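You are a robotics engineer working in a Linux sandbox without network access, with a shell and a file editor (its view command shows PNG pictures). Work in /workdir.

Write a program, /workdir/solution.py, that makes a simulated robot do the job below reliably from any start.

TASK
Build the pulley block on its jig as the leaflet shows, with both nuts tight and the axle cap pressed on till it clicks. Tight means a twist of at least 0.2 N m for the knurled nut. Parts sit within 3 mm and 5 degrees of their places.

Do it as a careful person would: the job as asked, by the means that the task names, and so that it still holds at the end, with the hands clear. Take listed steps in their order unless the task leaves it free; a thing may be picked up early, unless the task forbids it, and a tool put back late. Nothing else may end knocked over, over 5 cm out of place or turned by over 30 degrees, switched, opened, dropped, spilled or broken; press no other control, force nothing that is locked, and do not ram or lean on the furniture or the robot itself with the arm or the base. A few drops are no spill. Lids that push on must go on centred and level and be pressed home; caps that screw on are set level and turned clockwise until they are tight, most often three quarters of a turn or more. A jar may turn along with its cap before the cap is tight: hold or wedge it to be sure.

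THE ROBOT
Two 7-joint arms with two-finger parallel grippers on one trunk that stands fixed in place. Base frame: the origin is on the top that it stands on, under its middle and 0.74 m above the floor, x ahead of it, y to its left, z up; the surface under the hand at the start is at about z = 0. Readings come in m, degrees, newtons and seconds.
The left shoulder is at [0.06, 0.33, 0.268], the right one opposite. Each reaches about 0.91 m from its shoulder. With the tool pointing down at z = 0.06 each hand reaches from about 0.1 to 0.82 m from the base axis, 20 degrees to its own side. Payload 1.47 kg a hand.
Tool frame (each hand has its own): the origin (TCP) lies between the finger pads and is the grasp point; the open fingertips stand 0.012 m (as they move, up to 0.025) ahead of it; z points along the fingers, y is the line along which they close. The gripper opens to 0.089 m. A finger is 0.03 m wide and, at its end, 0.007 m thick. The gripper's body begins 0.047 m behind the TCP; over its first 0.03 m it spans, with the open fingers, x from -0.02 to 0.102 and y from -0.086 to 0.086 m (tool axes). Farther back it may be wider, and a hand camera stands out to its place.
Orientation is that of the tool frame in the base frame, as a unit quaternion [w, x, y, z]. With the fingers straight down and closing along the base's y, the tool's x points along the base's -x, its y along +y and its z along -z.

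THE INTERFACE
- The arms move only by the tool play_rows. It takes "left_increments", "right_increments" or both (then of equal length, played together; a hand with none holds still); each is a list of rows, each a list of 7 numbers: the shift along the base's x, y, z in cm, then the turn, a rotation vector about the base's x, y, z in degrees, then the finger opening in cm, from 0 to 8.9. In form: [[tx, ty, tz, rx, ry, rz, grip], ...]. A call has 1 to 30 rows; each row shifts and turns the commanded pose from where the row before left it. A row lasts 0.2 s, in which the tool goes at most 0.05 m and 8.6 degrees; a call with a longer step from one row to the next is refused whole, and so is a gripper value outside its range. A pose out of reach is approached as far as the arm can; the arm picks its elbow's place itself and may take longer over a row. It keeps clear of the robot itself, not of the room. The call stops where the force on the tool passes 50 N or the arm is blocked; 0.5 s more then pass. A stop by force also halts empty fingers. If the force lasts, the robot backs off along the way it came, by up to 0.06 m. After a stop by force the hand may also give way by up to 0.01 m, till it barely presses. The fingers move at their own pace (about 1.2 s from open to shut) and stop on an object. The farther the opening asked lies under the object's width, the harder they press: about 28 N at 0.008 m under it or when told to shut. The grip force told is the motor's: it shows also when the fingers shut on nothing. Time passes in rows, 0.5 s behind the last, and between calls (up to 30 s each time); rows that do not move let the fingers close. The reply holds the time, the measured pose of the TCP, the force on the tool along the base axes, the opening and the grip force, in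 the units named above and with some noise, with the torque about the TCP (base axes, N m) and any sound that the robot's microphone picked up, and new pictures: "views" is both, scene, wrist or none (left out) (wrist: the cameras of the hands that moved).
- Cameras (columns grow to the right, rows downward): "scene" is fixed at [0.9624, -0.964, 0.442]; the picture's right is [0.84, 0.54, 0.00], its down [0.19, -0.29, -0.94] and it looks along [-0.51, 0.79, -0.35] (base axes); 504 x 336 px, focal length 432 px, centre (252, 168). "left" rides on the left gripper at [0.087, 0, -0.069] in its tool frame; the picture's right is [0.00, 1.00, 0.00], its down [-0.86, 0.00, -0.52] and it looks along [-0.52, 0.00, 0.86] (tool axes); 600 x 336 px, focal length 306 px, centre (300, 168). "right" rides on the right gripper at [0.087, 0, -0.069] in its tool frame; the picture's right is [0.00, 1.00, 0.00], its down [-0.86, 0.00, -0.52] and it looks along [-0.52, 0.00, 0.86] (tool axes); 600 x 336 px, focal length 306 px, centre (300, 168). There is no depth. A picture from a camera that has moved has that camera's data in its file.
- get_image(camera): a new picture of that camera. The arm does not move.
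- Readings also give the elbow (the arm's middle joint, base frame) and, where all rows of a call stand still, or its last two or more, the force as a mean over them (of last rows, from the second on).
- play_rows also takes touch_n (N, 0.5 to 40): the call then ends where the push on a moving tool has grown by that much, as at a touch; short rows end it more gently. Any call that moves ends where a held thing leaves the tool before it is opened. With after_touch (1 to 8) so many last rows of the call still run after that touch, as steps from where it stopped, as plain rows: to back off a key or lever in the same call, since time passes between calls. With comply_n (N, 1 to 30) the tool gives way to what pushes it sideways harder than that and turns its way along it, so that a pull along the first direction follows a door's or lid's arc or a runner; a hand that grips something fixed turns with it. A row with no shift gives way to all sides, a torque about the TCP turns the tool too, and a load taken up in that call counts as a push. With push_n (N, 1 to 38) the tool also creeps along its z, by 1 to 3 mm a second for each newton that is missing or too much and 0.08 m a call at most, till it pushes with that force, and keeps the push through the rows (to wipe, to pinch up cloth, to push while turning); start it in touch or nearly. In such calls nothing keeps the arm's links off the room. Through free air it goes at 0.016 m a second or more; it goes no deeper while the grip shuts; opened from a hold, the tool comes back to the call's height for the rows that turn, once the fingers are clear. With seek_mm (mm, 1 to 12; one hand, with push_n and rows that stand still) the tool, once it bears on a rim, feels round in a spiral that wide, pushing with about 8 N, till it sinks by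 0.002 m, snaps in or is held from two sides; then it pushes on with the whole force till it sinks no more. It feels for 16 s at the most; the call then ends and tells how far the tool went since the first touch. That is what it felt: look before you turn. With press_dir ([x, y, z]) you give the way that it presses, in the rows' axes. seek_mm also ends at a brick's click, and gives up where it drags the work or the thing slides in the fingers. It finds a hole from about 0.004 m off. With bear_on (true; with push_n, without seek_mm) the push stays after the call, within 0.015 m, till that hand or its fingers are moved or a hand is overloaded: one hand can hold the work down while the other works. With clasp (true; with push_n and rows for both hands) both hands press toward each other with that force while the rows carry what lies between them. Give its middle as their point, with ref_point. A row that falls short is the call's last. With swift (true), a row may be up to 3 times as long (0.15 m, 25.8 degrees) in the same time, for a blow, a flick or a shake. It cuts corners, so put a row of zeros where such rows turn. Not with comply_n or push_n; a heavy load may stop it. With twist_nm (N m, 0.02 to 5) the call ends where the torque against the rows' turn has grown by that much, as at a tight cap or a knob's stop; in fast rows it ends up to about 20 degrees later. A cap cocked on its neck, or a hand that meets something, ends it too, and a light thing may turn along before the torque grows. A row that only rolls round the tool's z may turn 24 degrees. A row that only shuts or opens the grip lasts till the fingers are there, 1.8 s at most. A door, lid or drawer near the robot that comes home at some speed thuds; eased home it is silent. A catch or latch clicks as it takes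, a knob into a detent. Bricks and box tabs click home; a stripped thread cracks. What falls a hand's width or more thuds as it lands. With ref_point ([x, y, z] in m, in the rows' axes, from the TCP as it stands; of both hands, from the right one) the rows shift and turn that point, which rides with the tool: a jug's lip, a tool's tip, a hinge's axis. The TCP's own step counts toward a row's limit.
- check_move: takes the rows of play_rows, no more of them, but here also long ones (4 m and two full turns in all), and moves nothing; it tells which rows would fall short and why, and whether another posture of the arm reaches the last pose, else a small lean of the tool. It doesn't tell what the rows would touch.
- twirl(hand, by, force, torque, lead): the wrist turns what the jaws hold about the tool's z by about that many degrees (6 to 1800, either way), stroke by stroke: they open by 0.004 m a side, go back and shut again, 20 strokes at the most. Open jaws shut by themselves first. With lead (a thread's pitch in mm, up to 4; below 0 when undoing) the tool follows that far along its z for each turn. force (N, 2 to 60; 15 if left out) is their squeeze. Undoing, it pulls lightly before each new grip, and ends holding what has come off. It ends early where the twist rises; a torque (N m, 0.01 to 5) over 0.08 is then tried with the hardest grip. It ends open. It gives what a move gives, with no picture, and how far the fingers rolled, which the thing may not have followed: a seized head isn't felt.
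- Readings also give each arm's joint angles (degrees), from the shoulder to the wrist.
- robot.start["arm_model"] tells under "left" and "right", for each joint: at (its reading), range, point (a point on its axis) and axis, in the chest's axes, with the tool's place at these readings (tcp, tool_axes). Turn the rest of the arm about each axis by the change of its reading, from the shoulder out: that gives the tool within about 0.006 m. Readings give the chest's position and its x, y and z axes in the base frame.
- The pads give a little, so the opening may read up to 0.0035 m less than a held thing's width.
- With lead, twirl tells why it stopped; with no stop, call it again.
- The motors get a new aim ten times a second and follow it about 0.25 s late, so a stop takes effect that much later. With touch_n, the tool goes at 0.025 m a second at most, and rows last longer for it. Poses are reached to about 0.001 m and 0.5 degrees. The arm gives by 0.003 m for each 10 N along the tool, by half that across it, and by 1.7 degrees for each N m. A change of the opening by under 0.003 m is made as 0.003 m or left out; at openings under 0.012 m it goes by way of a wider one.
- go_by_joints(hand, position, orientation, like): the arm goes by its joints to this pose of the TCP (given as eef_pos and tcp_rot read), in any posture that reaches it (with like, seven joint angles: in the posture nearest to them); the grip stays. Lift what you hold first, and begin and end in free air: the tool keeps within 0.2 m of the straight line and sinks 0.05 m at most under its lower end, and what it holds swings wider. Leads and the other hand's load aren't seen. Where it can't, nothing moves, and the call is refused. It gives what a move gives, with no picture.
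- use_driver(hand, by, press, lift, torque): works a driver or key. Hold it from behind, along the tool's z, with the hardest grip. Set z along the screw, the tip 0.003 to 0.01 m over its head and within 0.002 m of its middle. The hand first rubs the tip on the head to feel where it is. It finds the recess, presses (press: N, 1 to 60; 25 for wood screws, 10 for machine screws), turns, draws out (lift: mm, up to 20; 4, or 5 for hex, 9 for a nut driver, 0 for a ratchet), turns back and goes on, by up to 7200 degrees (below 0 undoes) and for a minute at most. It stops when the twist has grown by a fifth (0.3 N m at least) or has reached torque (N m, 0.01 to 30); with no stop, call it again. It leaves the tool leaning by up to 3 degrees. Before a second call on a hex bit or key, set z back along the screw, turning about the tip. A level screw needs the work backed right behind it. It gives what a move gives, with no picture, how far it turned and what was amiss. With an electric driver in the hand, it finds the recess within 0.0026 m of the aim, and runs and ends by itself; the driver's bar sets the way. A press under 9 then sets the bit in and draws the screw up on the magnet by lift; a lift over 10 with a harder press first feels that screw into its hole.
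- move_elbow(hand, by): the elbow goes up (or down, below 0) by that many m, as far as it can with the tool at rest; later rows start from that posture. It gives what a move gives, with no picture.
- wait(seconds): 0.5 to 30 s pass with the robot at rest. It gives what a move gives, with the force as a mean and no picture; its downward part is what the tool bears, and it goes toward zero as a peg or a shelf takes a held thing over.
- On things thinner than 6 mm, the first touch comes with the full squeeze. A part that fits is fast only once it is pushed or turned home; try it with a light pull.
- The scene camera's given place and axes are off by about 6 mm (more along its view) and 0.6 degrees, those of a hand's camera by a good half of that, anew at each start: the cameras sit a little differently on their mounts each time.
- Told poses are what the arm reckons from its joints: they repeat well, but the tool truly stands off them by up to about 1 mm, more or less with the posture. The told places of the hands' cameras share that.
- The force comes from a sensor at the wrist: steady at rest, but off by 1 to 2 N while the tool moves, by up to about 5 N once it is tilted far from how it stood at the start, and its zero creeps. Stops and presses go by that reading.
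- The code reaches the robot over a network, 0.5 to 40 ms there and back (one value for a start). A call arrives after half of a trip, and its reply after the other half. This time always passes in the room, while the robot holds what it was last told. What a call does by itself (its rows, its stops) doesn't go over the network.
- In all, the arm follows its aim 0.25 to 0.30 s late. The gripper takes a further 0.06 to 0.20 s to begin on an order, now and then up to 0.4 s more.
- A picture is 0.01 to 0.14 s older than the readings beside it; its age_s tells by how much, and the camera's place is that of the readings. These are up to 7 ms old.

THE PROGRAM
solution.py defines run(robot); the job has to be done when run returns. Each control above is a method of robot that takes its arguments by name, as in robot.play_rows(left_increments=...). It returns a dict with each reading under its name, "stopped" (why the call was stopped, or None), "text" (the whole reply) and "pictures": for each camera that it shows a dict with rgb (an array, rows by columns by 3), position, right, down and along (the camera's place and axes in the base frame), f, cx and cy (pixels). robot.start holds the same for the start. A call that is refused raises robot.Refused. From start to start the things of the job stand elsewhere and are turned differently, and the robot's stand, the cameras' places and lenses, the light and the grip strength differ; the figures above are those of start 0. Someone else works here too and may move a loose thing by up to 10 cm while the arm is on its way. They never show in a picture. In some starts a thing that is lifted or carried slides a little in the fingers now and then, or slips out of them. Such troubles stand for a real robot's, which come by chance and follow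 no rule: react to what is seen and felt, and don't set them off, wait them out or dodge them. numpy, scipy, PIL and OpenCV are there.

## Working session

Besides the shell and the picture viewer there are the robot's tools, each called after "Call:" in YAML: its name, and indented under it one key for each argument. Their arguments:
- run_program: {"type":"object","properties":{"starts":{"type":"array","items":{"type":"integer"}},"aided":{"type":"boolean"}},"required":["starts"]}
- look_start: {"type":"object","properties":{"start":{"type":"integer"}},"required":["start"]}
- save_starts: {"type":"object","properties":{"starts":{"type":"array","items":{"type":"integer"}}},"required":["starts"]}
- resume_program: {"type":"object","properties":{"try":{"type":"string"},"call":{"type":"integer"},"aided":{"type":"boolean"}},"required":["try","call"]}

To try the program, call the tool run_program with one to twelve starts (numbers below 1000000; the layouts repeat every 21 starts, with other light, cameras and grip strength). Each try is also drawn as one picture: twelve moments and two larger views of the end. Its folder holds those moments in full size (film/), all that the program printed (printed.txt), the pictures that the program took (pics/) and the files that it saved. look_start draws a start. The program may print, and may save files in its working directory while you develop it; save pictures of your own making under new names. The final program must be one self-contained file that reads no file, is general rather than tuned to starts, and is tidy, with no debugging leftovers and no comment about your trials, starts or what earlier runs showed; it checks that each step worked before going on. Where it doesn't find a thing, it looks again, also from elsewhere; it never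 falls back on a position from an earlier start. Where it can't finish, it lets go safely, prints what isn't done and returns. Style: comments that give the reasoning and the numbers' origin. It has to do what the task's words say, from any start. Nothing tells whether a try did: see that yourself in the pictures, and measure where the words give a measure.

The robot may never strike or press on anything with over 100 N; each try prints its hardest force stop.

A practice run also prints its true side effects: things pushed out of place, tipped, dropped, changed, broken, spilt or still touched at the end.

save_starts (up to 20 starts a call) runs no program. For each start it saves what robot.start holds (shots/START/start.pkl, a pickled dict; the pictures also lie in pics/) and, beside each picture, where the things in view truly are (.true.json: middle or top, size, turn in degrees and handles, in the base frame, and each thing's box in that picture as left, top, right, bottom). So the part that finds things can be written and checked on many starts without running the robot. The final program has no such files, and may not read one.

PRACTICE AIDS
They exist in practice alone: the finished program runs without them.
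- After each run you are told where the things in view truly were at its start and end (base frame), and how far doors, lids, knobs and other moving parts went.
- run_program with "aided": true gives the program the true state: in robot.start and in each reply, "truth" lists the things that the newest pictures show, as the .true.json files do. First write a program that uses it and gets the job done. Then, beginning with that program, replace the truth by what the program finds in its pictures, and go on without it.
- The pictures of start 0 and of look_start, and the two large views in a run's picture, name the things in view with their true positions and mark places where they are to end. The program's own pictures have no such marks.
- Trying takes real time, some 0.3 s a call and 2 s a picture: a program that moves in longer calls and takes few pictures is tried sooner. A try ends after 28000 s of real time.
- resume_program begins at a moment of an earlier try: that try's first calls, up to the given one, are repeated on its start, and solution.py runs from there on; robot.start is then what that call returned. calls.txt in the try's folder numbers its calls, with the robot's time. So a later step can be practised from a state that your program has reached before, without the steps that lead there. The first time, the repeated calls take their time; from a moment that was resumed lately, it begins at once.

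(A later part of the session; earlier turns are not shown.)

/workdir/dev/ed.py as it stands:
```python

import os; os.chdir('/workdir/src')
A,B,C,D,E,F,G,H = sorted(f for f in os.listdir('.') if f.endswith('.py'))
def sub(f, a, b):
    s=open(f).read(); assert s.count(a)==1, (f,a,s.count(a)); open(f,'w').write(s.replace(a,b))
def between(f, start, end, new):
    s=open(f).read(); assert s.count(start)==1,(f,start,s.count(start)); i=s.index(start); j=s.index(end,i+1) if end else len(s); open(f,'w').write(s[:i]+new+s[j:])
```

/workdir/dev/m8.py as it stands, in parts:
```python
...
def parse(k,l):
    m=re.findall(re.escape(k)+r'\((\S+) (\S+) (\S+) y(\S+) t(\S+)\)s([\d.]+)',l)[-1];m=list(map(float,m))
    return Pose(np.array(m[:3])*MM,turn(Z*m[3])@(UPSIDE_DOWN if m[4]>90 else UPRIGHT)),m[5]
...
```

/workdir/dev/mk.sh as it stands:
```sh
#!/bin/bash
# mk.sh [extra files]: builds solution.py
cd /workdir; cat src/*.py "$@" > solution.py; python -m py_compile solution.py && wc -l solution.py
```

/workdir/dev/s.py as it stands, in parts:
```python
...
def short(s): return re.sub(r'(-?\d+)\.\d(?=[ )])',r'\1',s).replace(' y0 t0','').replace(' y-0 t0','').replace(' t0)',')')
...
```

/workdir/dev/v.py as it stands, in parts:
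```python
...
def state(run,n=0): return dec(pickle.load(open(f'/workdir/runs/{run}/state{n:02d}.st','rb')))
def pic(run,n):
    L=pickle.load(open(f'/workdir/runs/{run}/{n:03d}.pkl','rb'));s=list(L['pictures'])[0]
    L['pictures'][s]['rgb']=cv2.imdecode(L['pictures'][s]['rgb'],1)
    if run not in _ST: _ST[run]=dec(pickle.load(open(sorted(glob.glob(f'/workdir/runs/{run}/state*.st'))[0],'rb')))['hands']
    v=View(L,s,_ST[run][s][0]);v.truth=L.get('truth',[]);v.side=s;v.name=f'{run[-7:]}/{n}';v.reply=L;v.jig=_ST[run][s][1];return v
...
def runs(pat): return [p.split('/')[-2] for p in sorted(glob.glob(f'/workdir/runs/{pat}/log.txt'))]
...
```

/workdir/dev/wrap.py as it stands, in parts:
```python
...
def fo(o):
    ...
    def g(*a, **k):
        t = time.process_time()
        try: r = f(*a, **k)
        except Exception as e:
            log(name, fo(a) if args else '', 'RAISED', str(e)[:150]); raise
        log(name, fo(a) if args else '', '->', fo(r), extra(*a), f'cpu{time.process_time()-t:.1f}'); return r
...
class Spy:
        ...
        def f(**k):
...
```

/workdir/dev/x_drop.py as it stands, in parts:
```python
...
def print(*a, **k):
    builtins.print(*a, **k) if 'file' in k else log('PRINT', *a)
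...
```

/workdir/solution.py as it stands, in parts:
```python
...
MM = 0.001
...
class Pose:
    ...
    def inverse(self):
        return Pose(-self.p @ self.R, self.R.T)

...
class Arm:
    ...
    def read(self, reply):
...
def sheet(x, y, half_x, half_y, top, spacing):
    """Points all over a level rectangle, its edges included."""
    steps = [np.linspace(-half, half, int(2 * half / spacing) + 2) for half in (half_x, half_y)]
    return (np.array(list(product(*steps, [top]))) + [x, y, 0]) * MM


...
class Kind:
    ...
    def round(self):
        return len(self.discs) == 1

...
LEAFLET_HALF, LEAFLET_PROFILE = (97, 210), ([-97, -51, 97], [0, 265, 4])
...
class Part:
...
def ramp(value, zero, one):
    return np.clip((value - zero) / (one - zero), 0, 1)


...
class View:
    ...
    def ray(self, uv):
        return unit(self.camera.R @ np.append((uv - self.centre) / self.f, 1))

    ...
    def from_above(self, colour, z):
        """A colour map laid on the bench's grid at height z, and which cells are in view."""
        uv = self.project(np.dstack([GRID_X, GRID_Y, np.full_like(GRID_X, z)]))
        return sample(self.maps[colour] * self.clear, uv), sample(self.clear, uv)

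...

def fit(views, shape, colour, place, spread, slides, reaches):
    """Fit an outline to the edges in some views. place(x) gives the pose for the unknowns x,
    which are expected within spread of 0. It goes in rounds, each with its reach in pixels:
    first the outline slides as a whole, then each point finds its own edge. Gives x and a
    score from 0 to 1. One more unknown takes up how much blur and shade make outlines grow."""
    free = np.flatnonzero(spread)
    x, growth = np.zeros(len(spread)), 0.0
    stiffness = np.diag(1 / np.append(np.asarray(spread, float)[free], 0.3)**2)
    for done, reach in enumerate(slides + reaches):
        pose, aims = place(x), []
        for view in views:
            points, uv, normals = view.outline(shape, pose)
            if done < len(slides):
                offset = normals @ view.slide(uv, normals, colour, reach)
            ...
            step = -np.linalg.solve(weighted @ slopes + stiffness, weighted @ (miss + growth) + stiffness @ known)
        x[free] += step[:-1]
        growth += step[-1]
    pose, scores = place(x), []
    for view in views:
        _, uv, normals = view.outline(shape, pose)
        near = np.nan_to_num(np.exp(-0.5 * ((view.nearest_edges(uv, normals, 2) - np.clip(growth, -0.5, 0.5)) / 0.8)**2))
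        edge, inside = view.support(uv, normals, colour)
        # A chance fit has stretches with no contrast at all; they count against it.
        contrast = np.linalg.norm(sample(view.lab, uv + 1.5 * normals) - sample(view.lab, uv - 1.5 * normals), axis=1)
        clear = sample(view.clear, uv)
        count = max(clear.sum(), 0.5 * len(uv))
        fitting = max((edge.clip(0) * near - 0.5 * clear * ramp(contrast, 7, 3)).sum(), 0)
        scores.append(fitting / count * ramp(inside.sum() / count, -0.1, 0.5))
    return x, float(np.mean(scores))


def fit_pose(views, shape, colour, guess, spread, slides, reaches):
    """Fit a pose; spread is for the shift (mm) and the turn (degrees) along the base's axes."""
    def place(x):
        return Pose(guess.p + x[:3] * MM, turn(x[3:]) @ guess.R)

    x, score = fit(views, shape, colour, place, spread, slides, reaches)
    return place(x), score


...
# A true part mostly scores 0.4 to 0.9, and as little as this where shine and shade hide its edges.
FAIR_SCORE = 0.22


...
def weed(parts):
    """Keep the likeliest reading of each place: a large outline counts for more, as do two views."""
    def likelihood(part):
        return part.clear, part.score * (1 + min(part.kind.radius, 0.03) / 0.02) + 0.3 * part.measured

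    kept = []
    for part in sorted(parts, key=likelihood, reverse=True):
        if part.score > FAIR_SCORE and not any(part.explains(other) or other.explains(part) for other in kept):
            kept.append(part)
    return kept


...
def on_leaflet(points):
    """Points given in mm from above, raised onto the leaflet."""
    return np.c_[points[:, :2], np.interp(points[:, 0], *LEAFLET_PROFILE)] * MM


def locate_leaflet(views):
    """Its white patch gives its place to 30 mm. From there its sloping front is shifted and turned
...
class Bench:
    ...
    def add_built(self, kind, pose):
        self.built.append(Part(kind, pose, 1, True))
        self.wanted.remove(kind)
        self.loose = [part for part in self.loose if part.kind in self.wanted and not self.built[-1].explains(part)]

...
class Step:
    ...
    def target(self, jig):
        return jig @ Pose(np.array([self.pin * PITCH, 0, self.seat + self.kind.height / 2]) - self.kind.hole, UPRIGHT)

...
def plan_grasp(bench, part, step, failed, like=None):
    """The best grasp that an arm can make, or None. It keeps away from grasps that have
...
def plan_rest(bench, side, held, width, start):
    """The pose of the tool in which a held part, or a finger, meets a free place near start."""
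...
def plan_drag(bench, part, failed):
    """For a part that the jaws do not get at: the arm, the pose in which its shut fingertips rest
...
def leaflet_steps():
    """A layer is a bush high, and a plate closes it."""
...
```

```bash
cd /workdir/dev; python - <<'EOF'
from ed import *
sub(D, 'def fit(views, shape, colour, place, spread, slides, reaches):', 'def fit(views, shape, colour, place, spread, slides, reaches, wary=False):')
sub(D, '''One more unknown takes up how much blur and shade make outlines grow."""''', '''One more unknown takes up how much blur and shade make outlines grow.
    A chance fit has stretches with no contrast at all; if wary, they count against it."""''')
sub(D, '''        # A chance fit has stretches with no contrast at all; they count against it.
''', '')
sub(D, '- 0.5 * clear * ramp(contrast, 7, 3)', '- 0.5 * wary * clear * ramp(contrast, 7, 3)')
sub(D, 'x, score = fit(views, shape, colour, place, spread, slides, reaches)\n', 'x, score = fit(views, shape, colour, place, spread, slides, reaches, wary=True)\n')
sub(E, 'FAIR_SCORE = 0.22\n', 'FAINT_SCORE = 0.22\nFAIR_SCORE = 0.3        # enough to confirm a thing whose place is known beforehand\n')
sub(E, 'if part.score > FAIR_SCORE and not any', 'if part.score > FAINT_SCORE and not any')
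EOF
cd /workdir; dev/mk.sh dev/wrap.py; cd dev; python m8.py | head -4; python - <<'EOF'
import ast,builtins,sys
src=open('/workdir/solution.py').read().split('# ================= dev')[0];t=ast.parse(src)
import symtable
st=symtable.symtable(src,'x','exec');G={s.get_name() for s in st.get_symbols() if s.is_assigned() or s.is_imported() or s.is_namespace()};used=set()
def walk(tb):
    for s in tb.get_symbols():
        if s.is_referenced() and (s.is_global() or tb is st):
            used.add(s.get_name())
            if s.get_name() not in G and not hasattr(builtins,s.get_name()): print('undefined',s.get_name(),tb.get_name())
        if tb.get_type()=='function' and s.is_local() and not s.is_referenced() and s.get_name() not in('_','self') and not any(s.get_name() in [x.get_name() for x in c.get_symbols()] for c in tb.get_children()): print('unused local',s.get_name(),tb.get_name())
    for c in tb.get_children(): walk(c)
walk(st);print('unused',G-used)
attrs={n.attr for n in ast.walk(t) if isinstance(n,ast.Attribute)}
print('unused methods',[f.name for c in t.body if isinstance(c,ast.ClassDef) for f in c.body if isinstance(f,ast.FunctionDef) and f.name not in attrs and f.name[:2]!='__'])
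EOF
```

```text
1865 solution.py
i bush 36 new [25 26 26 27 27 27] old [24 26 26 27 27 28] diff [1.2 0.9 0.1]
i sheave 36 new [41 43 44 44 44 45] old [42 43 43 44 44 45] diff [0.1 0.1 0.1]
i spacer 48 new [ 0  0 21 23 25 26] old [ 0  0 22 23 25 26] diff [0.1 0.1 0.1]
i divider 24 new [46 62 64 67 67 68] old [46 63 64 68 68 68] diff [0.1 0.1 0.1]
unused local pose lambda
unused local .0 genexpr
unused local .0 genexpr
unused local middle fly
unused local lean fly
unused local bottom slab
unused local top slab
unused local crisp slab
unused local x bore
unused local radius bore
unused local half_height bore
unused local spacing sheet
unused local .0 genexpr
unused local radius forging
unused local half_height forging
unused local face points
unused local .0 genexpr
unused local .0 genexpr
unused local at misses
unused local share blobs
unused local .0 genexpr
unused local view glance
unused local kinds glance
unused local .0 genexpr
unused local views sweep
unused local rests sweep
unused local place sweep
unused local .0 genexpr
unused local on_sight_line readings
unused local axes readings
unused local lean readings
unused local .0 genexpr
unused local .0 genexpr
unused local colour mosaic
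unused local z mosaic
unused local .0 genexpr
unused local .0 genexpr
unused local .0 genexpr
unused local without points
unused local .0 genexpr
unused local gone note
unused local .0 genexpr
unused local .0 genexpr
unused local .0 genexpr
unused local .0 genexpr
unused local .0 genexpr
unused local .0 genexpr
unused local .0 genexpr
unused local .0 genexpr
unused local .0 genexpr
unused local taken free_places
unused local target tool_pose
unused local .0 genexpr
unused local .0 genexpr
unused local .0 genexpr
unused local .0 genexpr
unused local .0 genexpr
unused local .0 genexpr
unused local .0 genexpr
unused local .0 genexpr
unused local spread inspect
unused local start tour
unused local .0 genexpr
unused local axes search
unused local .0 genexpr
unused local faintest listed
unused local .0 genexpr
unused local ahead look_closely
unused local .0 genexpr
unused local .0 genexpr
unused {'stencils', 'run'}
unused methods ['ray', 'sees']
```

```bash
cd /workdir/dev; python - <<'EOF'
from ed import *
between(D, '    def ray(self, uv):', '    def from_above(', '')
EOF
cd /workdir/dev; cat > lint.py <<'EOF'
import ast,builtins
src=open('/workdir/solution.py').read().split('# ================= dev')[0];t=ast.parse(src)
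load={n.id for n in ast.walk(t) if isinstance(n,ast.Name) and isinstance(n.ctx,ast.Load)}
store={n.id for n in ast.walk(t) if isinstance(n,ast.Name) and isinstance(n.ctx,ast.Store)}|{n.arg for n in ast.walk(t) if isinstance(n,ast.arg)}|{(n.asname or n.name) for n in ast.walk(t) if isinstance(n,ast.alias)}|{n.name for n in ast.walk(t) if isinstance(n,ast.ExceptHandler) and n.name}
defs={n.name for n in ast.walk(t) if isinstance(n,(ast.FunctionDef,ast.ClassDef))};attrs={n.attr for n in ast.walk(t) if isinstance(n,ast.Attribute) and isinstance(n.ctx,ast.Load)}
print('undefined',load-store-defs-set(dir(builtins)),'unused',(store|defs)-load-attrs,'long',[i+1 for i,l in enumerate(src.split('\n')) if len(l)>125])
EOF
cat > m9.py <<'EOF'
from s import *
for run in (runs('021*')+runs('020*'))[int(sys.argv[1])::2]:
    B=state(run,0)['bench'];V=[pic(run,n) for n in range(8)];t=time.time();o=''
    n=len(B.tall[0]);B.tall[0]=locate_leaflet(V)(on_leaflet(sheet(0,0,*LEAFLET_HALF,0,4)/MM));B.fixed=np.vstack([B.tall[0],B.fixed[n:]])
    for st in leaflet_steps():
        ps=[p for p in B.loose if p.kind is st.kind]
        if ps:
            p=max(ps,key=lambda p:p.score);g=plan_grasp(B,p,st,[])
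            if not g or g.cost>28: o+=f" {short(fo(p))}:{g and round(g.cost)}"
            if not g:
                try: o+=' drag'+short(fo(plan_drag(B,p,[])[2]))
                except Trouble: o+=' NODRAG'
            B.loose.remove(p)
            if g and g.cost>28:
                try: o+=' rest'+short(fo(plan_rest(B,g.side,Part(p.kind,g.pose.inverse()@p.pose),g.grip.width*MM,g.pose)))
                except Trouble: o+=' NOREST'
        B.add_built(st.kind,st.target(B.jig.pose))
    print(run[9:],round(time.time()-t),o,flush=True)
EOF
export OMP_NUM_THREADS=1 OPENBLAS_NUM_THREADS=1; (python m9.py 0 > o0 2>&1 & sleep 3; python m9.py 1 > o1 2>&1; wait); cat o0 o1; ./mk.sh dev/wrap.py; python lint.py
```

```text
105 8  bush(252 362 8)s0.78:32 rest(394 331 29 y14 t168)
39 7 
44 6  cap(227 357 7)s0.67:36 rest(389 359 30 y15 t156)
49 8  rope eye(227 -353 8 y-142)s0.62:60 rest(315 -551 29 y-142 t156) spacer(198 248 8)s0.36:36 rest(398 244 29 y30 t156) washer(378 -171 15)s0.61:49 rest(420 -296 39 y-0 t180)
54 7  washer(385 -92 15)s0.76:42 rest(372 -74 36 y-0 t180)
61 9  spacer(232 222 8)s0.44:36 rest(398 244 29 y29 t156)
10 8  sheave(211 328 7)s0.74:36 rest(387 330 26 y-0 t156)
13 7 
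16 7  cap(231 375 7)s0.73:32 rest(394 391 27 y14 t168)
3 7  nut(207 318 7)s0.68:36 rest(389 330 30 y-0 t156)
5 7  sheave(224 318 7)s0.73:36 rest(357 480 26 y0 t156) rope eye(268 -342 8 y-119)s0.60:36 rest(394 -352 27 y-104 t168) washer(386 -68 15)s0.75:42 rest(420 -195 39 y0 t180)
8 6  sheave(226 373 7)s0.71:36 rest(327 539 26 y15 t156)
38 8  rope eye(231 -256 8 y-140)s0.53:37 rest(396 -384 27 y-110 t168)
43 6 
47 7  sheave(226 317 7)s0.73:36 rest(417 480 26 y-0 t156) rope eye(267 -344 8 y-119)s0.56:36 rest(394 -352 27 y-104 t168) washer(386 -70 15)s0.77:43 rest(392 -26 36 y0 t180)
53 7  bush(261 405 8)s0.71:32 rest(364 481 29 y14 t168) spacer(244 253 8)s0.58:36 rest(396 276 29 y44 t156) cap(211 313 7)s0.68:36 rest(389 300 30 y0 t156)
56 8  divider(534 -119 19 y88)s0.93:68 rest(600 -260 21 y88 t180) spacer(261 400 8)s0.47:32 rest(364 481 30 y14 t168) washer(378 56 15)s0.77:42 rest(401 -95 39 y-180 t180)
62 7  rope eye(221 -261 8 y-112)s0.51:None drag[-0.023 -0.039  0.   ] washer(380 -69 15)s0.72:43 rest(420 -195 39 y0 t180)
12 7  washer(383 -93 15)s0.72:42 rest(372 -76 36 y0 t180)
15 8  sheave(266 335 7)s0.72:34 rest(388 330 25 y0 t168)
20 9  rope eye(226 -262 8 y-124)s0.37:None drag[-0.023 -0.039  0.   ]
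4 8 
6 6  sheave(280 354 7)s0.73:32 rest(400 360 24 y0 t180)
9 7  sheave(247 310 7)s0.80:34 rest(388 300 25 y0 t168) spacer(221 388 8)s0.42:32 rest(364 481 30 y15 t168) washer(393 -142 15)s0.73:42 rest(373 -125 36 y0 t180)
1859 solution.py
undefined set() unused {'__matmul__', '_', 'run', '__str__', '__call__'} long [652, 693, 697, 1177]
```

Call:
run_program:
  starts: [39,61,47,105,38,62,64,75,77,66,70,74]
  aided: true

```text
start 39: the program ran to its end; ended at 1383 s after 586 calls; force stops 0; side effects: none; picture: runs/023_start39/film.png
truly, at the start (base frame, m): bronze bush middle [0.3, 0.283, 0.008], turned 46.0 degrees; iron sheave middle [0.402, 0.412, 0.007], turned 20.0 degrees; steel spacer middle [0.385, 0.147, 0.008], turned 147.0 degrees; steel spacer middle [0.394, 0.063, 0.008], turned 154.0 degrees; divider plate middle [0.534, -0.22, 0.02], turned 88.0 degrees; bronze bush middle [0.607, 0.287, 0.008], turned -117.0 degrees; iron sheave middle [0.48, 0.299, 0.007], turned 95.0 degrees; load hook middle [0.56, -0.37, 0.008], turned -160.0 degrees; rope eye middle [0.406, -0.35, 0.008], turned 69.0 degrees; divider plate middle [0.445, -0.22, 0.02], turned 91.0 degrees; bronze bush middle [0.618, 0.374, 0.008], turned -78.0 degrees; iron sheave middle [0.614, 0.218, 0.007], turned -19.0 degrees; steel spacer middle [0.603, 0.136, 0.008], turned 81.0 degrees; steel spacer middle [0.578, 0.336, 0.008], turned 64.0 degrees; outer cheek middle [0.368, -0.208, 0.02], turned 90.0 degrees; flat washer middle [0.383, -0.085, 0.016], turned 90.0 degrees
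truly, at the end (base frame, m): iron sheave middle [0.481, 0.051, 0.073], turned -85.0 degrees; divider plate middle [0.48, 0.049, 0.046], turned 90.0 degrees; load hook middle [0.481, 0.141, 0.055], turned 89.0 degrees; rope eye middle [0.48, -0.015, 0.055], turned 91.0 degrees; divider plate middle [0.48, 0.049, 0.064], turned 90.0 degrees; iron sheave middle [0.48, 0.049, 0.054], turned -93.0 degrees; outer cheek middle [0.481, 0.05, 0.084], turned 90.0 degrees; knurled nut middle [0.481, 0.098, 0.095], turned -34.0 degrees; knurled nut middle [0.48, 0.002, 0.095], turned -30.0 degrees; axle cap middle [0.48, 0.05, 0.094], turned -151.0 degrees
bush on the axle at 66 mm: a finger has met something
The pulley block is built.
t 1382.8 calls 586 pics 88

start 61: the program ran to its end; ended at 1919 s after 892 calls; force stops 0; side effects: none; picture: runs/023_start61/film.png
truly, at the start (base frame, m): bronze bush middle [0.574, 0.327, 0.008], turned 0.0 degrees; iron sheave middle [0.607, -0.03, 0.007], turned -71.0 degrees; steel spacer middle [0.401, 0.298, 0.008], turned 26.0 degrees; divider plate middle [0.541, -0.237, 0.02], turned 86.0 degrees; bronze bush middle [0.565, 0.142, 0.008], turned 85.0 degrees; iron sheave middle [0.481, 0.353, 0.007], turned 52.0 degrees; load hook middle [0.465, -0.388, 0.008], turned -80.0 degrees; rope eye middle [0.224, -0.298, 0.008], turned 0.0 degrees; divider plate middle [0.455, -0.205, 0.02], turned 92.0 degrees; iron sheave middle [0.519, 0.479, 0.007], turned 33.0 degrees; steel spacer middle [0.632, 0.084, 0.008], turned 54.0 degrees; steel spacer middle [0.323, 0.097, 0.008], turned 175.0 degrees; outer cheek middle [0.356, -0.22, 0.02], turned 90.0 degrees; flat washer middle [0.383, -0.085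, 0.016], turned 90.0 degrees; flat washer middle [0.389, -0.044, 0.006], turned 86.0 degrees; knurled nut middle [0.613, 0.235, 0.007], turned -106.0 degrees
truly, at the end (base frame, m): iron sheave middle [0.48, 0.05, 0.035], turned -12.0 degrees; divider plate middle [0.48, 0.05, 0.046], turned 90.0 degrees; iron sheave middle [0.48, 0.05, 0.054], turned -39.0 degrees; load hook middle [0.481, 0.141, 0.055], turned 89.0 degrees; rope eye middle [0.48, -0.015, 0.055], turned 90.0 degrees; divider plate middle [0.48, 0.05, 0.064], turned 90.0 degrees; iron sheave middle [0.481, 0.05, 0.073], turned -73.0 degrees; outer cheek middle [0.481, 0.05, 0.084], turned 89.0 degrees; knurled nut middle [0.48, 0.002, 0.095], turned 154.0 degrees; knurled nut middle [0.48, 0.098, 0.095], turned 118.0 degrees; axle cap middle [0.48, 0.05, 0.094], turned 158.0 degrees
hook on the left stud at 47 mm: the jaws have not closed on the hook
divider on the axle at 63 mm: stopped in row 2 (right hand): the held thing left the tool; the commanded pose is now the measured one
divider on the axle at 63 mm: stopped (right hand): the held thing left the tool; the commanded pose is now the measured one
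spacer on the left stud at 66 mm: stopped (left hand): the held thing left the tool; the commanded pose is now the measured one
outer cheek on the axle at 82 mm: stopped in row 1 (right hand): the held thing left the tool; the commanded pose is now the measured one
washer on the left stud at 86 mm: stopped in row 2 (left hand): the held thing left the tool; the commanded pose is now the measured one
washer on the left stud at 86 mm: it found no way there; nothing moved
while getting clear: it found no way there; nothing moved
while getting clear: it found no way there; nothing moved
washer on the left stud at 86 mm: the jaws have not closed on the washer
while getting clear: stopped in row 1 (right hand): the held thing left the tool; the commanded pose is now the measured one
The pulley block is built.
t 1919.4 calls 889 pics 172

start 47: the program ran to its end; ended at 1437 s after 657 calls; force stops 0; side effects: none; picture: runs/023_start47/film.png
truly, at the start (base frame, m): bronze bush middle [0.486, 0.457, 0.008], turned 0.0 degrees; iron sheave middle [0.603, 0.131, 0.007], turned -100.0 degrees; steel spacer middle [0.407, 0.163, 0.008], turned -27.0 degrees; steel spacer middle [0.547, 0.457, 0.008], turned 27.0 degrees; divider plate middle [0.534, -0.22, 0.02], turned 88.0 degrees; bronze bush middle [0.334, 0.503, 0.008], turned -75.0 degrees; iron sheave middle [0.358, 0.366, 0.007], turned -9.0 degrees; load hook middle [0.598, -0.039, 0.008], turned 121.0 degrees; rope eye middle [0.268, -0.343, 0.008], turned -119.0 degrees; divider plate middle [0.454, -0.234, 0.02], turned 94.0 degrees; bronze bush middle [0.355, 0.296, 0.008], turned 126.0 degrees; iron sheave middle [0.225, 0.318, 0.007], turned -41.0 degrees; steel spacer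 middle [0.326, 0.12, 0.008], turned -9.0 degrees; steel spacer middle [0.365, 0.435, 0.008], turned 74.0 degrees; outer cheek middle [0.356, -0.22, 0.02], turned 90.0 degrees; flat washer middle [0.382, -0.068, 0.006], turned 92.0 degrees
truly, at the end (base frame, m): iron sheave middle [0.48, 0.049, 0.035], turned -175.0 degrees; divider plate middle [0.481, 0.049, 0.046], turned 90.0 degrees; iron sheave middle [0.479, 0.049, 0.073], turned -99.0 degrees; load hook middle [0.48, 0.14, 0.055], turned 90.0 degrees; rope eye middle [0.48, -0.016, 0.055], turned 90.0 degrees; divider plate middle [0.48, 0.049, 0.064], turned 90.0 degrees; iron sheave middle [0.48, 0.049, 0.054], turned -146.0 degrees; outer cheek middle [0.48, 0.05, 0.084], turned 90.0 degrees; knurled nut middle [0.481, 0.097, 0.095], turned -53.0 degrees; knurled nut middle [0.48, 0.001, 0.095], turned 162.0 degrees; axle cap middle [0.48, 0.049, 0.094], turned -128.0 degrees
washer on the left stud at 86 mm: stopped in row 3 (right hand): the held thing left the tool; the commanded pose is now the measured one
washer on the left stud at 86 mm: stopped in row 2 (right hand): the held thing left the tool; the commanded pose is now the measured one
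washer on the left stud at 86 mm: stopped in row 3 (right hand): the held thing left the tool; the commanded pose is now the measured one
The pulley block is built.
t 1437.2 calls 657 pics 100

start 105: the program ran to its end; ended at 1268 s after 590 calls; force stops 0; side effects: none; picture: runs/023_start105/film.png
truly, at the start (base frame, m): bronze bush middle [0.501, 0.453, 0.008], turned 101.0 degrees; iron sheave middle [0.603, 0.053, 0.007], turned -113.0 degrees; steel spacer middle [0.354, 0.012, 0.008], turned -101.0 degrees; steel spacer middle [0.578, 0.339, 0.008], turned -153.0 degrees; divider plate middle [0.526, -0.336, 0.02], turned 85.0 degrees; iron sheave middle [0.615, 0.245, 0.007], turned 108.0 degrees; load hook middle [0.553, -0.521, 0.008], turned -58.0 degrees; rope eye middle [0.357, -0.572, 0.008], turned 78.0 degrees; divider plate middle [0.445, -0.305, 0.02], turned 88.0 degrees; iron sheave middle [0.354, 0.186, 0.007], turned -162.0 degrees; steel spacer middle [0.387, 0.399, 0.008], turned -156.0 degrees; steel spacer middle [0.434, 0.166, 0.008], turned -85.0 degrees; outer cheek middle [0.366, -0.336, 0.02], turned 88.0 degrees; flat washer middle [0.383, -0.185, 0.016], turned 90.0 degrees; flat washer middle [0.382, -0.125, 0.016], turned 89.0 degrees; knurled nut middle [0.48, 0.245, 0.007], turned 111.0 degrees
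truly, at the end (base frame, m): iron sheave middle [0.48, -0.051, 0.054], turned -172.0 degrees; divider plate middle [0.481, -0.051, 0.046], turned 90.0 degrees; iron sheave middle [0.48, -0.051, 0.073], turned 33.0 degrees; load hook middle [0.481, 0.04, 0.055], turned 90.0 degrees; rope eye middle [0.48, -0.117, 0.055], turned 89.0 degrees; divider plate middle [0.48, -0.051, 0.064], turned 90.0 degrees; iron sheave middle [0.481, -0.051, 0.035], turned 138.0 degrees; outer cheek middle [0.481, -0.051, 0.084], turned 90.0 degrees; knurled nut middle [0.48, -0.099, 0.095], turned 5.0 degrees; knurled nut middle [0.481, -0.003, 0.095], turned 45.0 degrees; axle cap middle [0.481, -0.051, 0.094], turned -115.0 degrees
outer cheek on the axle at 82 mm: stopped (right hand): the held thing left the tool; the commanded pose is now the measured one
outer cheek on the axle at 82 mm: stopped in row 4 (left hand): the held thing left the tool; the commanded pose is now the measured one
The pulley block is built.
t 1267.9 calls 590 pics 90

start 38: the program ran to its end; ended at 1421 s after 632 calls; force stops 0; side effects: none; picture: runs/023_start38/film.png
truly, at the start (base frame, m): bronze bush middle [0.417, 0.037, 0.008], turned 69.0 degrees; iron sheave middle [0.352, 0.089, 0.007], turned -156.0 degrees; steel spacer middle [0.508, 0.496, 0.008], turned 159.0 degrees; steel spacer middle [0.574, 0.193, 0.008], turned -85.0 degrees; divider plate middle [0.53, -0.235, 0.02], turned 84.0 degrees; bronze bush middle [0.635, 0.189, 0.008], turned -50.0 degrees; iron sheave middle [0.337, 0.394, 0.007], turned 176.0 degrees; load hook middle [0.482, -0.383, 0.008], turned 102.0 degrees; rope eye middle [0.231, -0.257, 0.008], turned -140.0 degrees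; divider plate middle [0.445, -0.22, 0.02], turned 91.0 degrees; bronze bush middle [0.558, 0.485, 0.008], turned 169.0 degrees; iron sheave middle [0.36, 0.498, 0.007], turned -16.0 degrees; steel spacer middle [0.39, 0.209, 0.008], turned 107.0 degrees; steel spacer middle [0.477, 0.381, 0.008], turned -79.0 degrees; outer cheek middle [0.368, -0.205, 0.02], turned 92.0 degrees; flat washer middle [0.384, -0.081, 0.016], turned 89.0 degrees
truly, at the end (base frame, m): iron sheave middle [0.48, 0.049, 0.035], turned 165.0 degrees; divider plate middle [0.481, 0.05, 0.046], turned 90.0 degrees; iron sheave middle [0.48, 0.049, 0.054], turned 71.0 degrees; load hook middle [0.48, 0.14, 0.055], turned 89.0 degrees; rope eye middle [0.48, -0.016, 0.055], turned 89.0 degrees; divider plate middle [0.481, 0.049, 0.064], turned 90.0 degrees; iron sheave middle [0.48, 0.048, 0.073], turned -135.0 degrees; outer cheek middle [0.481, 0.049, 0.084], turned 90.0 degrees; knurled nut middle [0.48, 0.097, 0.095], turned 140.0 degrees; knurled nut middle [0.48, 0.001, 0.095], turned 136.0 degrees; axle cap middle [0.48, 0.049, 0.094], turned 80.0 degrees
sheave on the axle at 28 mm: stopped in row 2 (left hand): the held thing left the tool; the commanded pose is now the measured one
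rope eye on the right stud at 47 mm: stopped in row 1 (right hand): the held thing left the tool; the commanded pose is now the measured one
hook on the left stud at 47 mm: the hook has not gone down its pin
The pulley block is built.
t 1420.6 calls 632 pics 93

start 62: the program ran to its end; ended at 1334 s after 611 calls; force stops 0; side effects: none; picture: runs/023_start62/film.png
truly, at the start (base frame, m): bronze bush middle [0.583, -0.035, 0.008], turned 46.0 degrees; iron sheave middle [0.59, 0.204, 0.007], turned 139.0 degrees; steel spacer middle [0.497, 0.395, 0.008], turned -44.0 degrees; steel spacer middle [0.643, 0.074, 0.008], turned -180.0 degrees; divider plate middle [0.529, -0.205, 0.02], turned 90.0 degrees; bronze bush middle [0.394, 0.234, 0.008], turned 145.0 degrees; iron sheave middle [0.299, 0.402, 0.007], turned 98.0 degrees; load hook middle [0.432, -0.382, 0.008], turned 146.0 degrees; rope eye middle [0.221, -0.262, 0.008], turned -111.0 degrees; divider plate middle [0.445, -0.22, 0.02], turned 91.0 degrees; bronze bush middle [0.376, 0.437, 0.008], turned 81.0 degrees; iron sheave middle [0.582, 0.469, 0.007], turned 44.0 degrees; steel spacer middle [0.641, 0.347, 0.008], turned 87.0 degrees; steel spacer middle [0.51, 0.248, 0.008], turned 115.0 degrees; outer cheek middle [0.356, -0.22, 0.02], turned 90.0 degrees; flat washer middle [0.376, -0.068, 0.006], turned 85.0 degrees
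truly, at the end (base frame, m): divider plate middle [0.48, 0.05, 0.046], turned 89.0 degrees; load hook middle [0.481, 0.141, 0.055], turned 90.0 degrees; rope eye middle [0.48, -0.015, 0.055], turned 90.0 degrees; divider plate middle [0.48, 0.05, 0.064], turned 90.0 degrees; outer cheek middle [0.48, 0.05, 0.084], turned 89.0 degrees; knurled nut middle [0.48, 0.002, 0.095], turned 39.0 degrees; knurled nut middle [0.481, 0.098, 0.095], turned 154.0 degrees; axle cap middle [0.48, 0.05, 0.094], turned 23.0 degrees
rope eye on the right stud at 47 mm: the jaws have not closed on the rope eye
The pulley block is built.
t 1333.5 calls 611 pics 94

start 64: the program ran to its end; ended at 1201 s after 547 calls; force stops 0; side effects: none; picture: runs/023_start64/film.png
truly, at the start (base frame, m): bronze bush middle [0.286, 0.401, 0.008], turned -21.0 degrees; iron sheave middle [0.489, 0.29, 0.007], turned 96.0 degrees; steel spacer middle [0.6, 0.407, 0.008], turned -81.0 degrees; steel spacer middle [0.357, 0.394, 0.008], turned -17.0 degrees; divider plate middle [0.545, -0.207, 0.02], turned 86.0 degrees; bronze bush middle [0.361, 0.103, 0.008], turned -42.0 degrees; iron sheave middle [0.378, 0.193, 0.007], turned -106.0 degrees; load hook middle [0.499, -0.382, 0.008], turned 67.0 degrees; rope eye middle [0.592, -0.123, 0.008], turned 71.0 degrees; divider plate middle [0.445, -0.22, 0.02], turned 91.0 degrees; bronze bush middle [0.379, 0.431, 0.008], turned 23.0 degrees; iron sheave middle [0.461, 0.423, 0.007], turned -44.0 degrees; steel spacer middle [0.636, 0.365, 0.008], turned -162.0 degrees; steel spacer middle [0.526, 0.392, 0.008], turned -102.0 degrees; outer cheek middle [0.356, -0.22, 0.02], turned 90.0 degrees; flat washer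 middle [0.393, -0.068, 0.006], turned 90.0 degrees
truly, at the end (base frame, m): divider plate middle [0.481, 0.05, 0.046], turned 89.0 degrees; load hook middle [0.48, 0.141, 0.055], turned 91.0 degrees; rope eye middle [0.48, -0.015, 0.055], turned 90.0 degrees; divider plate middle [0.481, 0.05, 0.064], turned 90.0 degrees; outer cheek middle [0.48, 0.05, 0.084], turned 90.0 degrees; knurled nut middle [0.48, 0.002, 0.095], turned 178.0 degrees; knurled nut middle [0.481, 0.098, 0.095], turned 158.0 degrees; axle cap middle [0.48, 0.05, 0.094], turned 26.0 degrees
The pulley block is built.
t 1200.6 calls 547 pics 84

start 75: the program ran to its end; ended at 1234 s after 569 calls; force stops 0; side effects: none; picture: runs/023_start75/film.png
truly, at the start (base frame, m): bronze bush middle [0.572, -0.013, 0.008], turned -132.0 degrees; iron sheave middle [0.385, 0.251, 0.007], turned 72.0 degrees; steel spacer middle [0.627, 0.011, 0.008], turned -6.0 degrees; steel spacer middle [0.483, 0.386, 0.008], turned 73.0 degrees; divider plate middle [0.547, -0.283, 0.02], turned 90.0 degrees; bronze bush middle [0.331, -0.046, 0.008], turned -20.0 degrees; iron sheave middle [0.618, 0.396, 0.007], turned 123.0 degrees; load hook middle [0.584, -0.487, 0.008], turned -95.0 degrees; rope eye middle [0.386, -0.413, 0.008], turned 173.0 degrees; divider plate middle [0.435, -0.286, 0.02], turned 93.0 degrees; bronze bush middle [0.454, 0.27, 0.008], turned -24.0 degrees; iron sheave middle [0.409, 0.401, 0.007], turned -76.0 degrees; steel spacer middle [0.55, 0.264, 0.008], turned -175.0 degrees; steel spacer middle [0.567, 0.039, 0.008], turned 48.0 degrees; outer cheek middle [0.356, -0.27, 0.02], turned 90.0 degrees; flat washer middle [0.382, -0.134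, 0.016], turned 90.0 degrees
truly, at the end (base frame, m): divider plate middle [0.48, 0.0, 0.046], turned 90.0 degrees; load hook middle [0.481, 0.09, 0.055], turned 90.0 degrees; rope eye middle [0.48, -0.066, 0.055], turned 90.0 degrees; divider plate middle [0.48, -0.001, 0.064], turned 90.0 degrees; outer cheek middle [0.48, 0.0, 0.084], turned 90.0 degrees; knurled nut middle [0.48, -0.049, 0.095], turned 157.0 degrees; knurled nut middle [0.48, 0.047, 0.095], turned 10.0 degrees; axle cap middle [0.48, -0.001, 0.094], turned 176.0 degrees
sheave on the axle at 28 mm: the jaws have not closed on the sheave
The pulley block is built.
t 1234.0 calls 569 pics 88

start 77: the program ran to its end; ended at 1245 s after 572 calls; force stops 0; side effects: none; picture: runs/023_start77/film.png
truly, at the start (base frame, m): bronze bush middle [0.534, 0.415, 0.008], turned -126.0 degrees; iron sheave middle [0.358, 0.226, 0.007], turned 42.0 degrees; steel spacer middle [0.379, 0.135, 0.008], turned 165.0 degrees; steel spacer middle [0.395, 0.483, 0.008], turned 110.0 degrees; divider plate middle [0.534, -0.12, 0.02], turned 88.0 degrees; bronze bush middle [0.432, 0.56, 0.008], turned 61.0 degrees; iron sheave middle [0.383, 0.365, 0.007], turned -89.0 degrees; load hook middle [0.606, 0.045, 0.008], turned 0.0 degrees; rope eye middle [0.477, -0.229, 0.008], turned -30.0 degrees; divider plate middle [0.457, -0.106, 0.02], turned 89.0 degrees; bronze bush middle [0.359, 0.468, 0.008], turned -98.0 degrees; iron sheave middle [0.368, 0.583, 0.007], turned 26.0 degrees; steel spacer middle [0.262, 0.4, 0.008], turned 66.0 degrees; steel spacer middle [0.555, 0.351, 0.008], turned -38.0 degrees; outer cheek middle [0.356, -0.12, 0.02], turned 90.0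 degrees; flat washer middle [0.383, 0.015, 0.016], turned 90.0 degrees
truly, at the end (base frame, m): divider plate middle [0.481, 0.15, 0.046], turned 90.0 degrees; load hook middle [0.48, 0.241, 0.055], turned 90.0 degrees; rope eye middle [0.48, 0.084, 0.055], turned 91.0 degrees; divider plate middle [0.48, 0.15, 0.064], turned 90.0 degrees; outer cheek middle [0.481, 0.149, 0.084], turned 90.0 degrees; knurled nut middle [0.48, 0.197, 0.095], turned -176.0 degrees; knurled nut middle [0.48, 0.101, 0.095], turned 138.0 degrees; axle cap middle [0.48, 0.149, 0.094], turned 132.0 degrees; studded block cheek middle [0.48, 0.149, 0.061], turned 90.0 degrees
The pulley block is built.
t 1244.8 calls 572 pics 86

start 66: the program ran to its end; ended at 2513 s after 987 calls; force stops 0; side effects: none; picture: runs/023_start66/film.png
truly, at the start (base frame, m): bronze bush middle [0.627, 0.206, 0.008], turned 95.0 degrees; iron sheave middle [0.612, 0.421, 0.007], turned -52.0 degrees; steel spacer middle [0.399, 0.108, 0.008], turned 88.0 degrees; steel spacer middle [0.313, 0.092, 0.008], turned -78.0 degrees; divider plate middle [0.528, -0.208, 0.02], turned 87.0 degrees; bronze bush middle [0.567, 0.064, 0.008], turned -87.0 degrees; iron sheave middle [0.439, 0.384, 0.007], turned 68.0 degrees; load hook middle [0.529, -0.368, 0.008], turned -23.0 degrees; rope eye middle [0.303, -0.418, 0.008], turned -63.0 degrees; divider plate middle [0.445, -0.22, 0.02], turned 91.0 degrees; bronze bush middle [0.349, 0.179, 0.008], turned 111.0 degrees; iron sheave middle [0.474, 0.474, 0.007], turned 128.0 degrees; steel spacer middle [0.6, 0.349, 0.008], turned -112.0 degrees; steel spacer middle [0.471, 0.292, 0.008], turned -158.0 degrees; outer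 cheek middle [0.356, -0.22, 0.02], turned 90.0 degrees; flat washer middle [0.377, -0.085, 0.016], turned 86.0 degrees
truly, at the end (base frame, m): divider plate middle [0.48, 0.049, 0.064], turned 89.0 degrees; load hook middle [0.481, 0.139, 0.055], turned 90.0 degrees; rope eye middle [0.479, -0.017, 0.055], turned 90.0 degrees; divider plate middle [0.48, 0.048, 0.046], turned 90.0 degrees; steel spacer middle [0.48, 0.0, 0.074], turned 112.0 degrees; outer cheek middle [0.48, 0.049, 0.084], turned 90.0 degrees; flat washer middle [0.48, 0.001, 0.087], turned 158.0 degrees; flat washer middle [0.48, 0.097, 0.087], turned 163.0 degrees; knurled nut middle [0.48, 0.096, 0.095], turned -17.0 degrees; knurled nut middle [0.48, 0.0, 0.095], turned -33.0 degrees; axle cap middle [0.637, 0.152, 0.008], turned 40.0 degrees
spacer on the left stud at 66 mm: stopped (left hand): the held thing left the tool; the commanded pose is now the measured one
Stopped: the nut on the left stud at 88 mm has not worked in 30 goes. Not done: nut on the left stud at 88 mm; cap on the axle at 86 mm.
t 2512.9 calls 987 pics 145

start 70: the program ran to its end; ended at 1656 s after 719 calls; force stops 0; side effects: none; picture: runs/023_start70/film.png
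truly, at the start (base frame, m): bronze bush middle [0.59, 0.063, 0.008], turned -54.0 degrees; iron sheave middle [0.332, 0.271, 0.007], turned -29.0 degrees; steel spacer middle [0.442, 0.148, 0.008], turned 134.0 degrees; steel spacer middle [0.408, 0.119, 0.008], turned 125.0 degrees; divider plate middle [0.534, -0.32, 0.02], turned 88.0 degrees; bronze bush middle [0.351, 0.444, 0.008], turned 97.0 degrees; iron sheave middle [0.369, 0.049, 0.007], turned 0.0 degrees; load hook middle [0.392, -0.453, 0.008], turned 25.0 degrees; rope eye middle [0.227, -0.353, 0.008], turned -142.0 degrees; divider plate middle [0.445, -0.32, 0.02], turned 91.0 degrees; bronze bush middle [0.611, 0.324, 0.008], turned -110.0 degrees; iron sheave middle [0.44, 0.266, 0.007], turned -179.0 degrees; steel spacer middle [0.479, 0.18, 0.008], turned -137.0 degrees; steel spacer middle [0.2, 0.247, 0.008], turned 140.0 degrees; outer cheek middle [0.356, -0.32, 0.02], turned 90.0 degrees; flat washer middle [0.378, -0.171, 0.011], turned 88.0 degrees
truly, at the end (base frame, m): iron sheave middle [0.481, -0.051, 0.035], turned -104.0 degrees; divider plate middle [0.481, -0.051, 0.046], turned 90.0 degrees; bronze bush middle [0.481, -0.051, 0.074], turned -8.0 degrees; iron sheave middle [0.481, -0.051, 0.054], turned -45.0 degrees; load hook middle [0.48, 0.04, 0.055], turned 90.0 degrees; rope eye middle [0.48, -0.116, 0.055], turned 89.0 degrees; divider plate middle [0.481, -0.051, 0.064], turned 90.0 degrees; iron sheave middle [0.48, -0.051, 0.073], turned 105.0 degrees; steel spacer middle [0.481, -0.003, 0.074], turned 67.0 degrees; outer cheek middle [0.481, -0.05, 0.084], turned 90.0 degrees; knurled nut middle [0.481, -0.003, 0.095], turned -19.0 degrees; knurled nut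 middle [0.48, -0.099, 0.095], turned -81.0 degrees; axle cap middle [0.48, -0.051, 0.094], turned 29.0 degrees
spacer on the left stud at 66 mm: the spacer is not where it was seen
The pulley block is built.
t 1655.9 calls 719 pics 152

start 74: the program ran to its end; ended at 1537 s after 780 calls; force stops 0; side effects: none; picture: runs/023_start74/film.png
truly, at the start (base frame, m): iron sheave middle [0.592, 0.238, 0.007], turned -152.0 degrees; steel spacer middle [0.381, 0.378, 0.008], turned -82.0 degrees; steel spacer middle [0.364, 0.104, 0.008], turned -125.0 degrees; divider plate middle [0.532, -0.252, 0.02], turned 88.0 degrees; bronze bush middle [0.322, 0.239, 0.008], turned 12.0 degrees; iron sheave middle [0.4, 0.194, 0.007], turned 20.0 degrees; load hook middle [0.53, -0.453, 0.008], turned -86.0 degrees; rope eye middle [0.447, -0.356, 0.008], turned 2.0 degrees; divider plate middle [0.454, -0.288, 0.02], turned 90.0 degrees; bronze bush middle [0.566, 0.024, 0.008], turned -107.0 degrees; iron sheave middle [0.508, 0.329, 0.007], turned 67.0 degrees; steel spacer middle [0.636, 0.431, 0.008], turned 10.0 degrees; outer cheek middle [0.356, -0.27, 0.02], turned 90.0 degrees; flat washer middle [0.383, -0.135, 0.016], turned 90.0 degrees; flat washer middle [0.384, -0.074, 0.016], turned 94.0 degrees; knurled nut middle [0.565, 0.074, 0.007], turned 164.0 degrees
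truly, at the end (base frame, m): divider plate middle [0.48, -0.001, 0.064], turned -90.0 degrees; load hook middle [0.48, 0.09, 0.055], turned 89.0 degrees; rope eye middle [0.48, -0.066, 0.055], turned 89.0 degrees; divider plate middle [0.48, -0.001, 0.046], turned 90.0 degrees; outer cheek middle [0.481, -0.001, 0.084], turned 90.0 degrees; knurled nut middle [0.48, -0.049, 0.095], turned 76.0 degrees; knurled nut middle [0.481, 0.047, 0.095], turned 7.0 degrees; axle cap middle [0.48, -0.001, 0.094], turned 78.0 degrees
divider on the axle at 63 mm: stopped in row 3 (right hand): the held thing left the tool; the commanded pose is now the measured one
spacer on the left stud at 66 mm: stopped (left hand): the held thing left the tool; the commanded pose is now the measured one
nut on the left stud at 88 mm: stopped in row 4 (right hand): the held thing left the tool; the commanded pose is now the measured one
nut on the left stud at 88 mm: stopped in row 3 (right hand): the held thing left the tool; the commanded pose is now the measured one
nut on the left stud at 88 mm: the nut is not where it was seen
The pulley block is built.
t 1537.5 calls 780 pics 120
```

```bash
cd /workdir; cp -r src dev/src_023; for r in runs/023*; do echo -n "${r:14} "; grep -B1 "] tighten" $r/log.txt | grep lower | head -5 | sed -E 's/.*-> (\S+) .* (F\[.*\]).*/\1 \2/' | tr '\n' ' '; echo; done; awk '/====== 18/{p=1} p' runs/023_start66/log.txt | grep -v "pic " | cut -c1-190 | sed -n 10,36p
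```

```text
105 0.0043 F[-0.8  0.5  0.2] 0.0042 F[-0.5  0.6  0.7] 
38 0.0044 F[-0.3 -0.5  0.2] 0.0044 F[-1.  -0.6  0.1] 
39 0.0044 F[-0.3 -0.3  1.5] 0.0052 F[-0.3 -0.1  0.5] 
47 0.0053 F[-0.5  1.   1.2] 0.0051 F[-0.1  0.7  0.9] 
61 0.0042 F[ 1.8 -0.3 -0.2] 0.0039 F[ 1.8 -0.3  0. ] 
62 0.0042 F[-0.6  0.1  0. ] 0.0042 F[ 1.2 -0.6 -0.3] 
64 0.0046 F[-0.2  0.2  0.8] 0.0045 F[-0.2  0.5  0.9] 
66 0.0042 F[-1.3  1.1  1.3] 0.0064 F[0.2 0.6 0.8] 0.0061 F[0.2 0.3 0.7] 0.0061 F[0.1 0.2 0.7] 0.0063 F[0.1 0.1 0.7] 
70 0.0053 F[-1.  -0.6 -0.2] 0.0052 F[-1.2 -0.9 -0.2] 
74 0.0037 F[1.4 0.6 1.2] 0.0044 F[-0.6 -0.3  1. ] 
75 0.0046 F[ 0.6 -0.6  0.6] 0.0047 F[-0.3 -0.1  1.2] 
77 0.0045 F[-0.4  1.7  1.6] 0.0043 F[ 2.  -2.5  0.2] 
[1081s c566] lower  -> -0.0003 (482.3 98.1 127.2 y89.7 t179.8) w26.7 F[ 0.1  0.3 -0.6] nut(0.0 0.0 21.5 y30.0 t179.9)s0.55  cpu0.0
[1081s c567] lower  -> 0.0004 (481.9 98.0 125.0 y89.7 t179.8) w26.7 F[ 0.3  0.7 -0.5] nut(0.0 0.0 21.5 y30.0 t179.9)s0.55  cpu0.0
[1081s c567] thread [ (482.1 97.8 126.6 y89.9 t179.9) 0.0059] -> -0.0016 (481.9 98.0 125.0 y89.7 t179.8) w26.7 F[ 0.3  0.7 -0.5] nut(0.0 0.0 21.5 y30.0 t179.9)s0.55  cpu0.0
[1146s c568]    twirl None 1130.0 [[0.4821, 0.0967, 0.1242]]
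[1208s c570]    twirl None 900.0 [[0.4818, 0.0972, 0.1248]]
[1233s c572]    twirl the twist at the wrist rose to the torque asked for 133.0 [[0.4818, 0.0973, 0.1246]]
[1240s c576] lower  -> 0.0064 (482.7 98.4 129.0 y-55.0 t179.7) w13.2 F[0.2 0.6 0.8] None  cpu0.0
[1240s c576] tighten [ nut on the left stud at 88 mm] -> False  cpu0.4
[1240s c576] attempt [ nut on the left stud at 88 mm] -> False  cpu1.4
[1248s c582] study [ [ ] nut [0.482 0.098 0.   ] 0.2000 (482.1 97.8 94.6 y89.9 t0.0)] -> [nut(482.2 98.0 95.0 y0.0 t0.0)s0.59]  cpu2.9
[1248s c582] search [ nut on the left stud at 88 mm] -> None  cpu3.0
[1248s c582] choose [ nut on the left stud at 88 mm] -> nut(482.2 98.0 95.0 y0.0 t0.0)s0.59  cpu3.0
[1259s c585] lower  -> -0.0009 (482.1 97.4 114.0 y89.7 t179.7) w40.3 F[0.3 0.5 0.2] None  cpu0.0
[1272s c586]    twirl the twist at the wrist rose to the torque asked for 21.0 [[0.4818, 0.0976, 0.1139]]
[1278s c590] lower  -> 0.0061 (482.5 97.9 128.7 y63.5 t179.9) w13.9 F[0.2 0.3 0.7] None  cpu0.0
[1278s c590] tighten [ nut on the left stud at 88 mm] -> False  cpu0.0
[1278s c590] finish [ nut(482.2 98.0 95.0 y0.0 t0.0)s0.59 nut on the left stud at 88 mm] -> False  cpu0.1
[1278s c590] attempt [ nut on the left stud at 88 mm] -> False  cpu3.1
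[1285s c596] study [ [ ] nut [0.482 0.098 0.   ] 0.2000 (482.1 97.8 94.6 y89.9 t0.0)] -> [nut(482.1 98.1 95.0 y0.0 t0.0)s0.62]  cpu2.8
[1285s c596] search [ nut on the left stud at 88 mm] -> None  cpu2.9
[1285s c596] choose [ nut on the left stud at 88 mm] -> nut(482.1 98.1 95.0 y0.0 t0.0)s0.62  cpu2.9
[1296s c599] lower  -> -0.0010 (481.8 97.9 113.9 y89.8 t179.9) w39.9 F[0.2 0.6 0. ] None  cpu0.0
[1310s c600]    twirl the twist at the wrist rose to the torque asked for 21.0 [[0.4819, 0.098, 0.1137]]
[1316s c604] lower  -> 0.0061 (482.6 97.7 128.7 y63.5 t179.9) w13.9 F[0.1 0.2 0.7] None  cpu0.0
[1316s c604] tighten [ nut on the left stud at 88 mm] -> False  cpu0.1
[1316s c604] finish [ nut(482.1 98.1 95.0 y0.0 t0.0)s0.62 nut on the left stud at 88 mm] -> False  cpu0.1
[1316s c604] attempt [ nut on the left stud at 88 mm] -> False  cpu3.0
```

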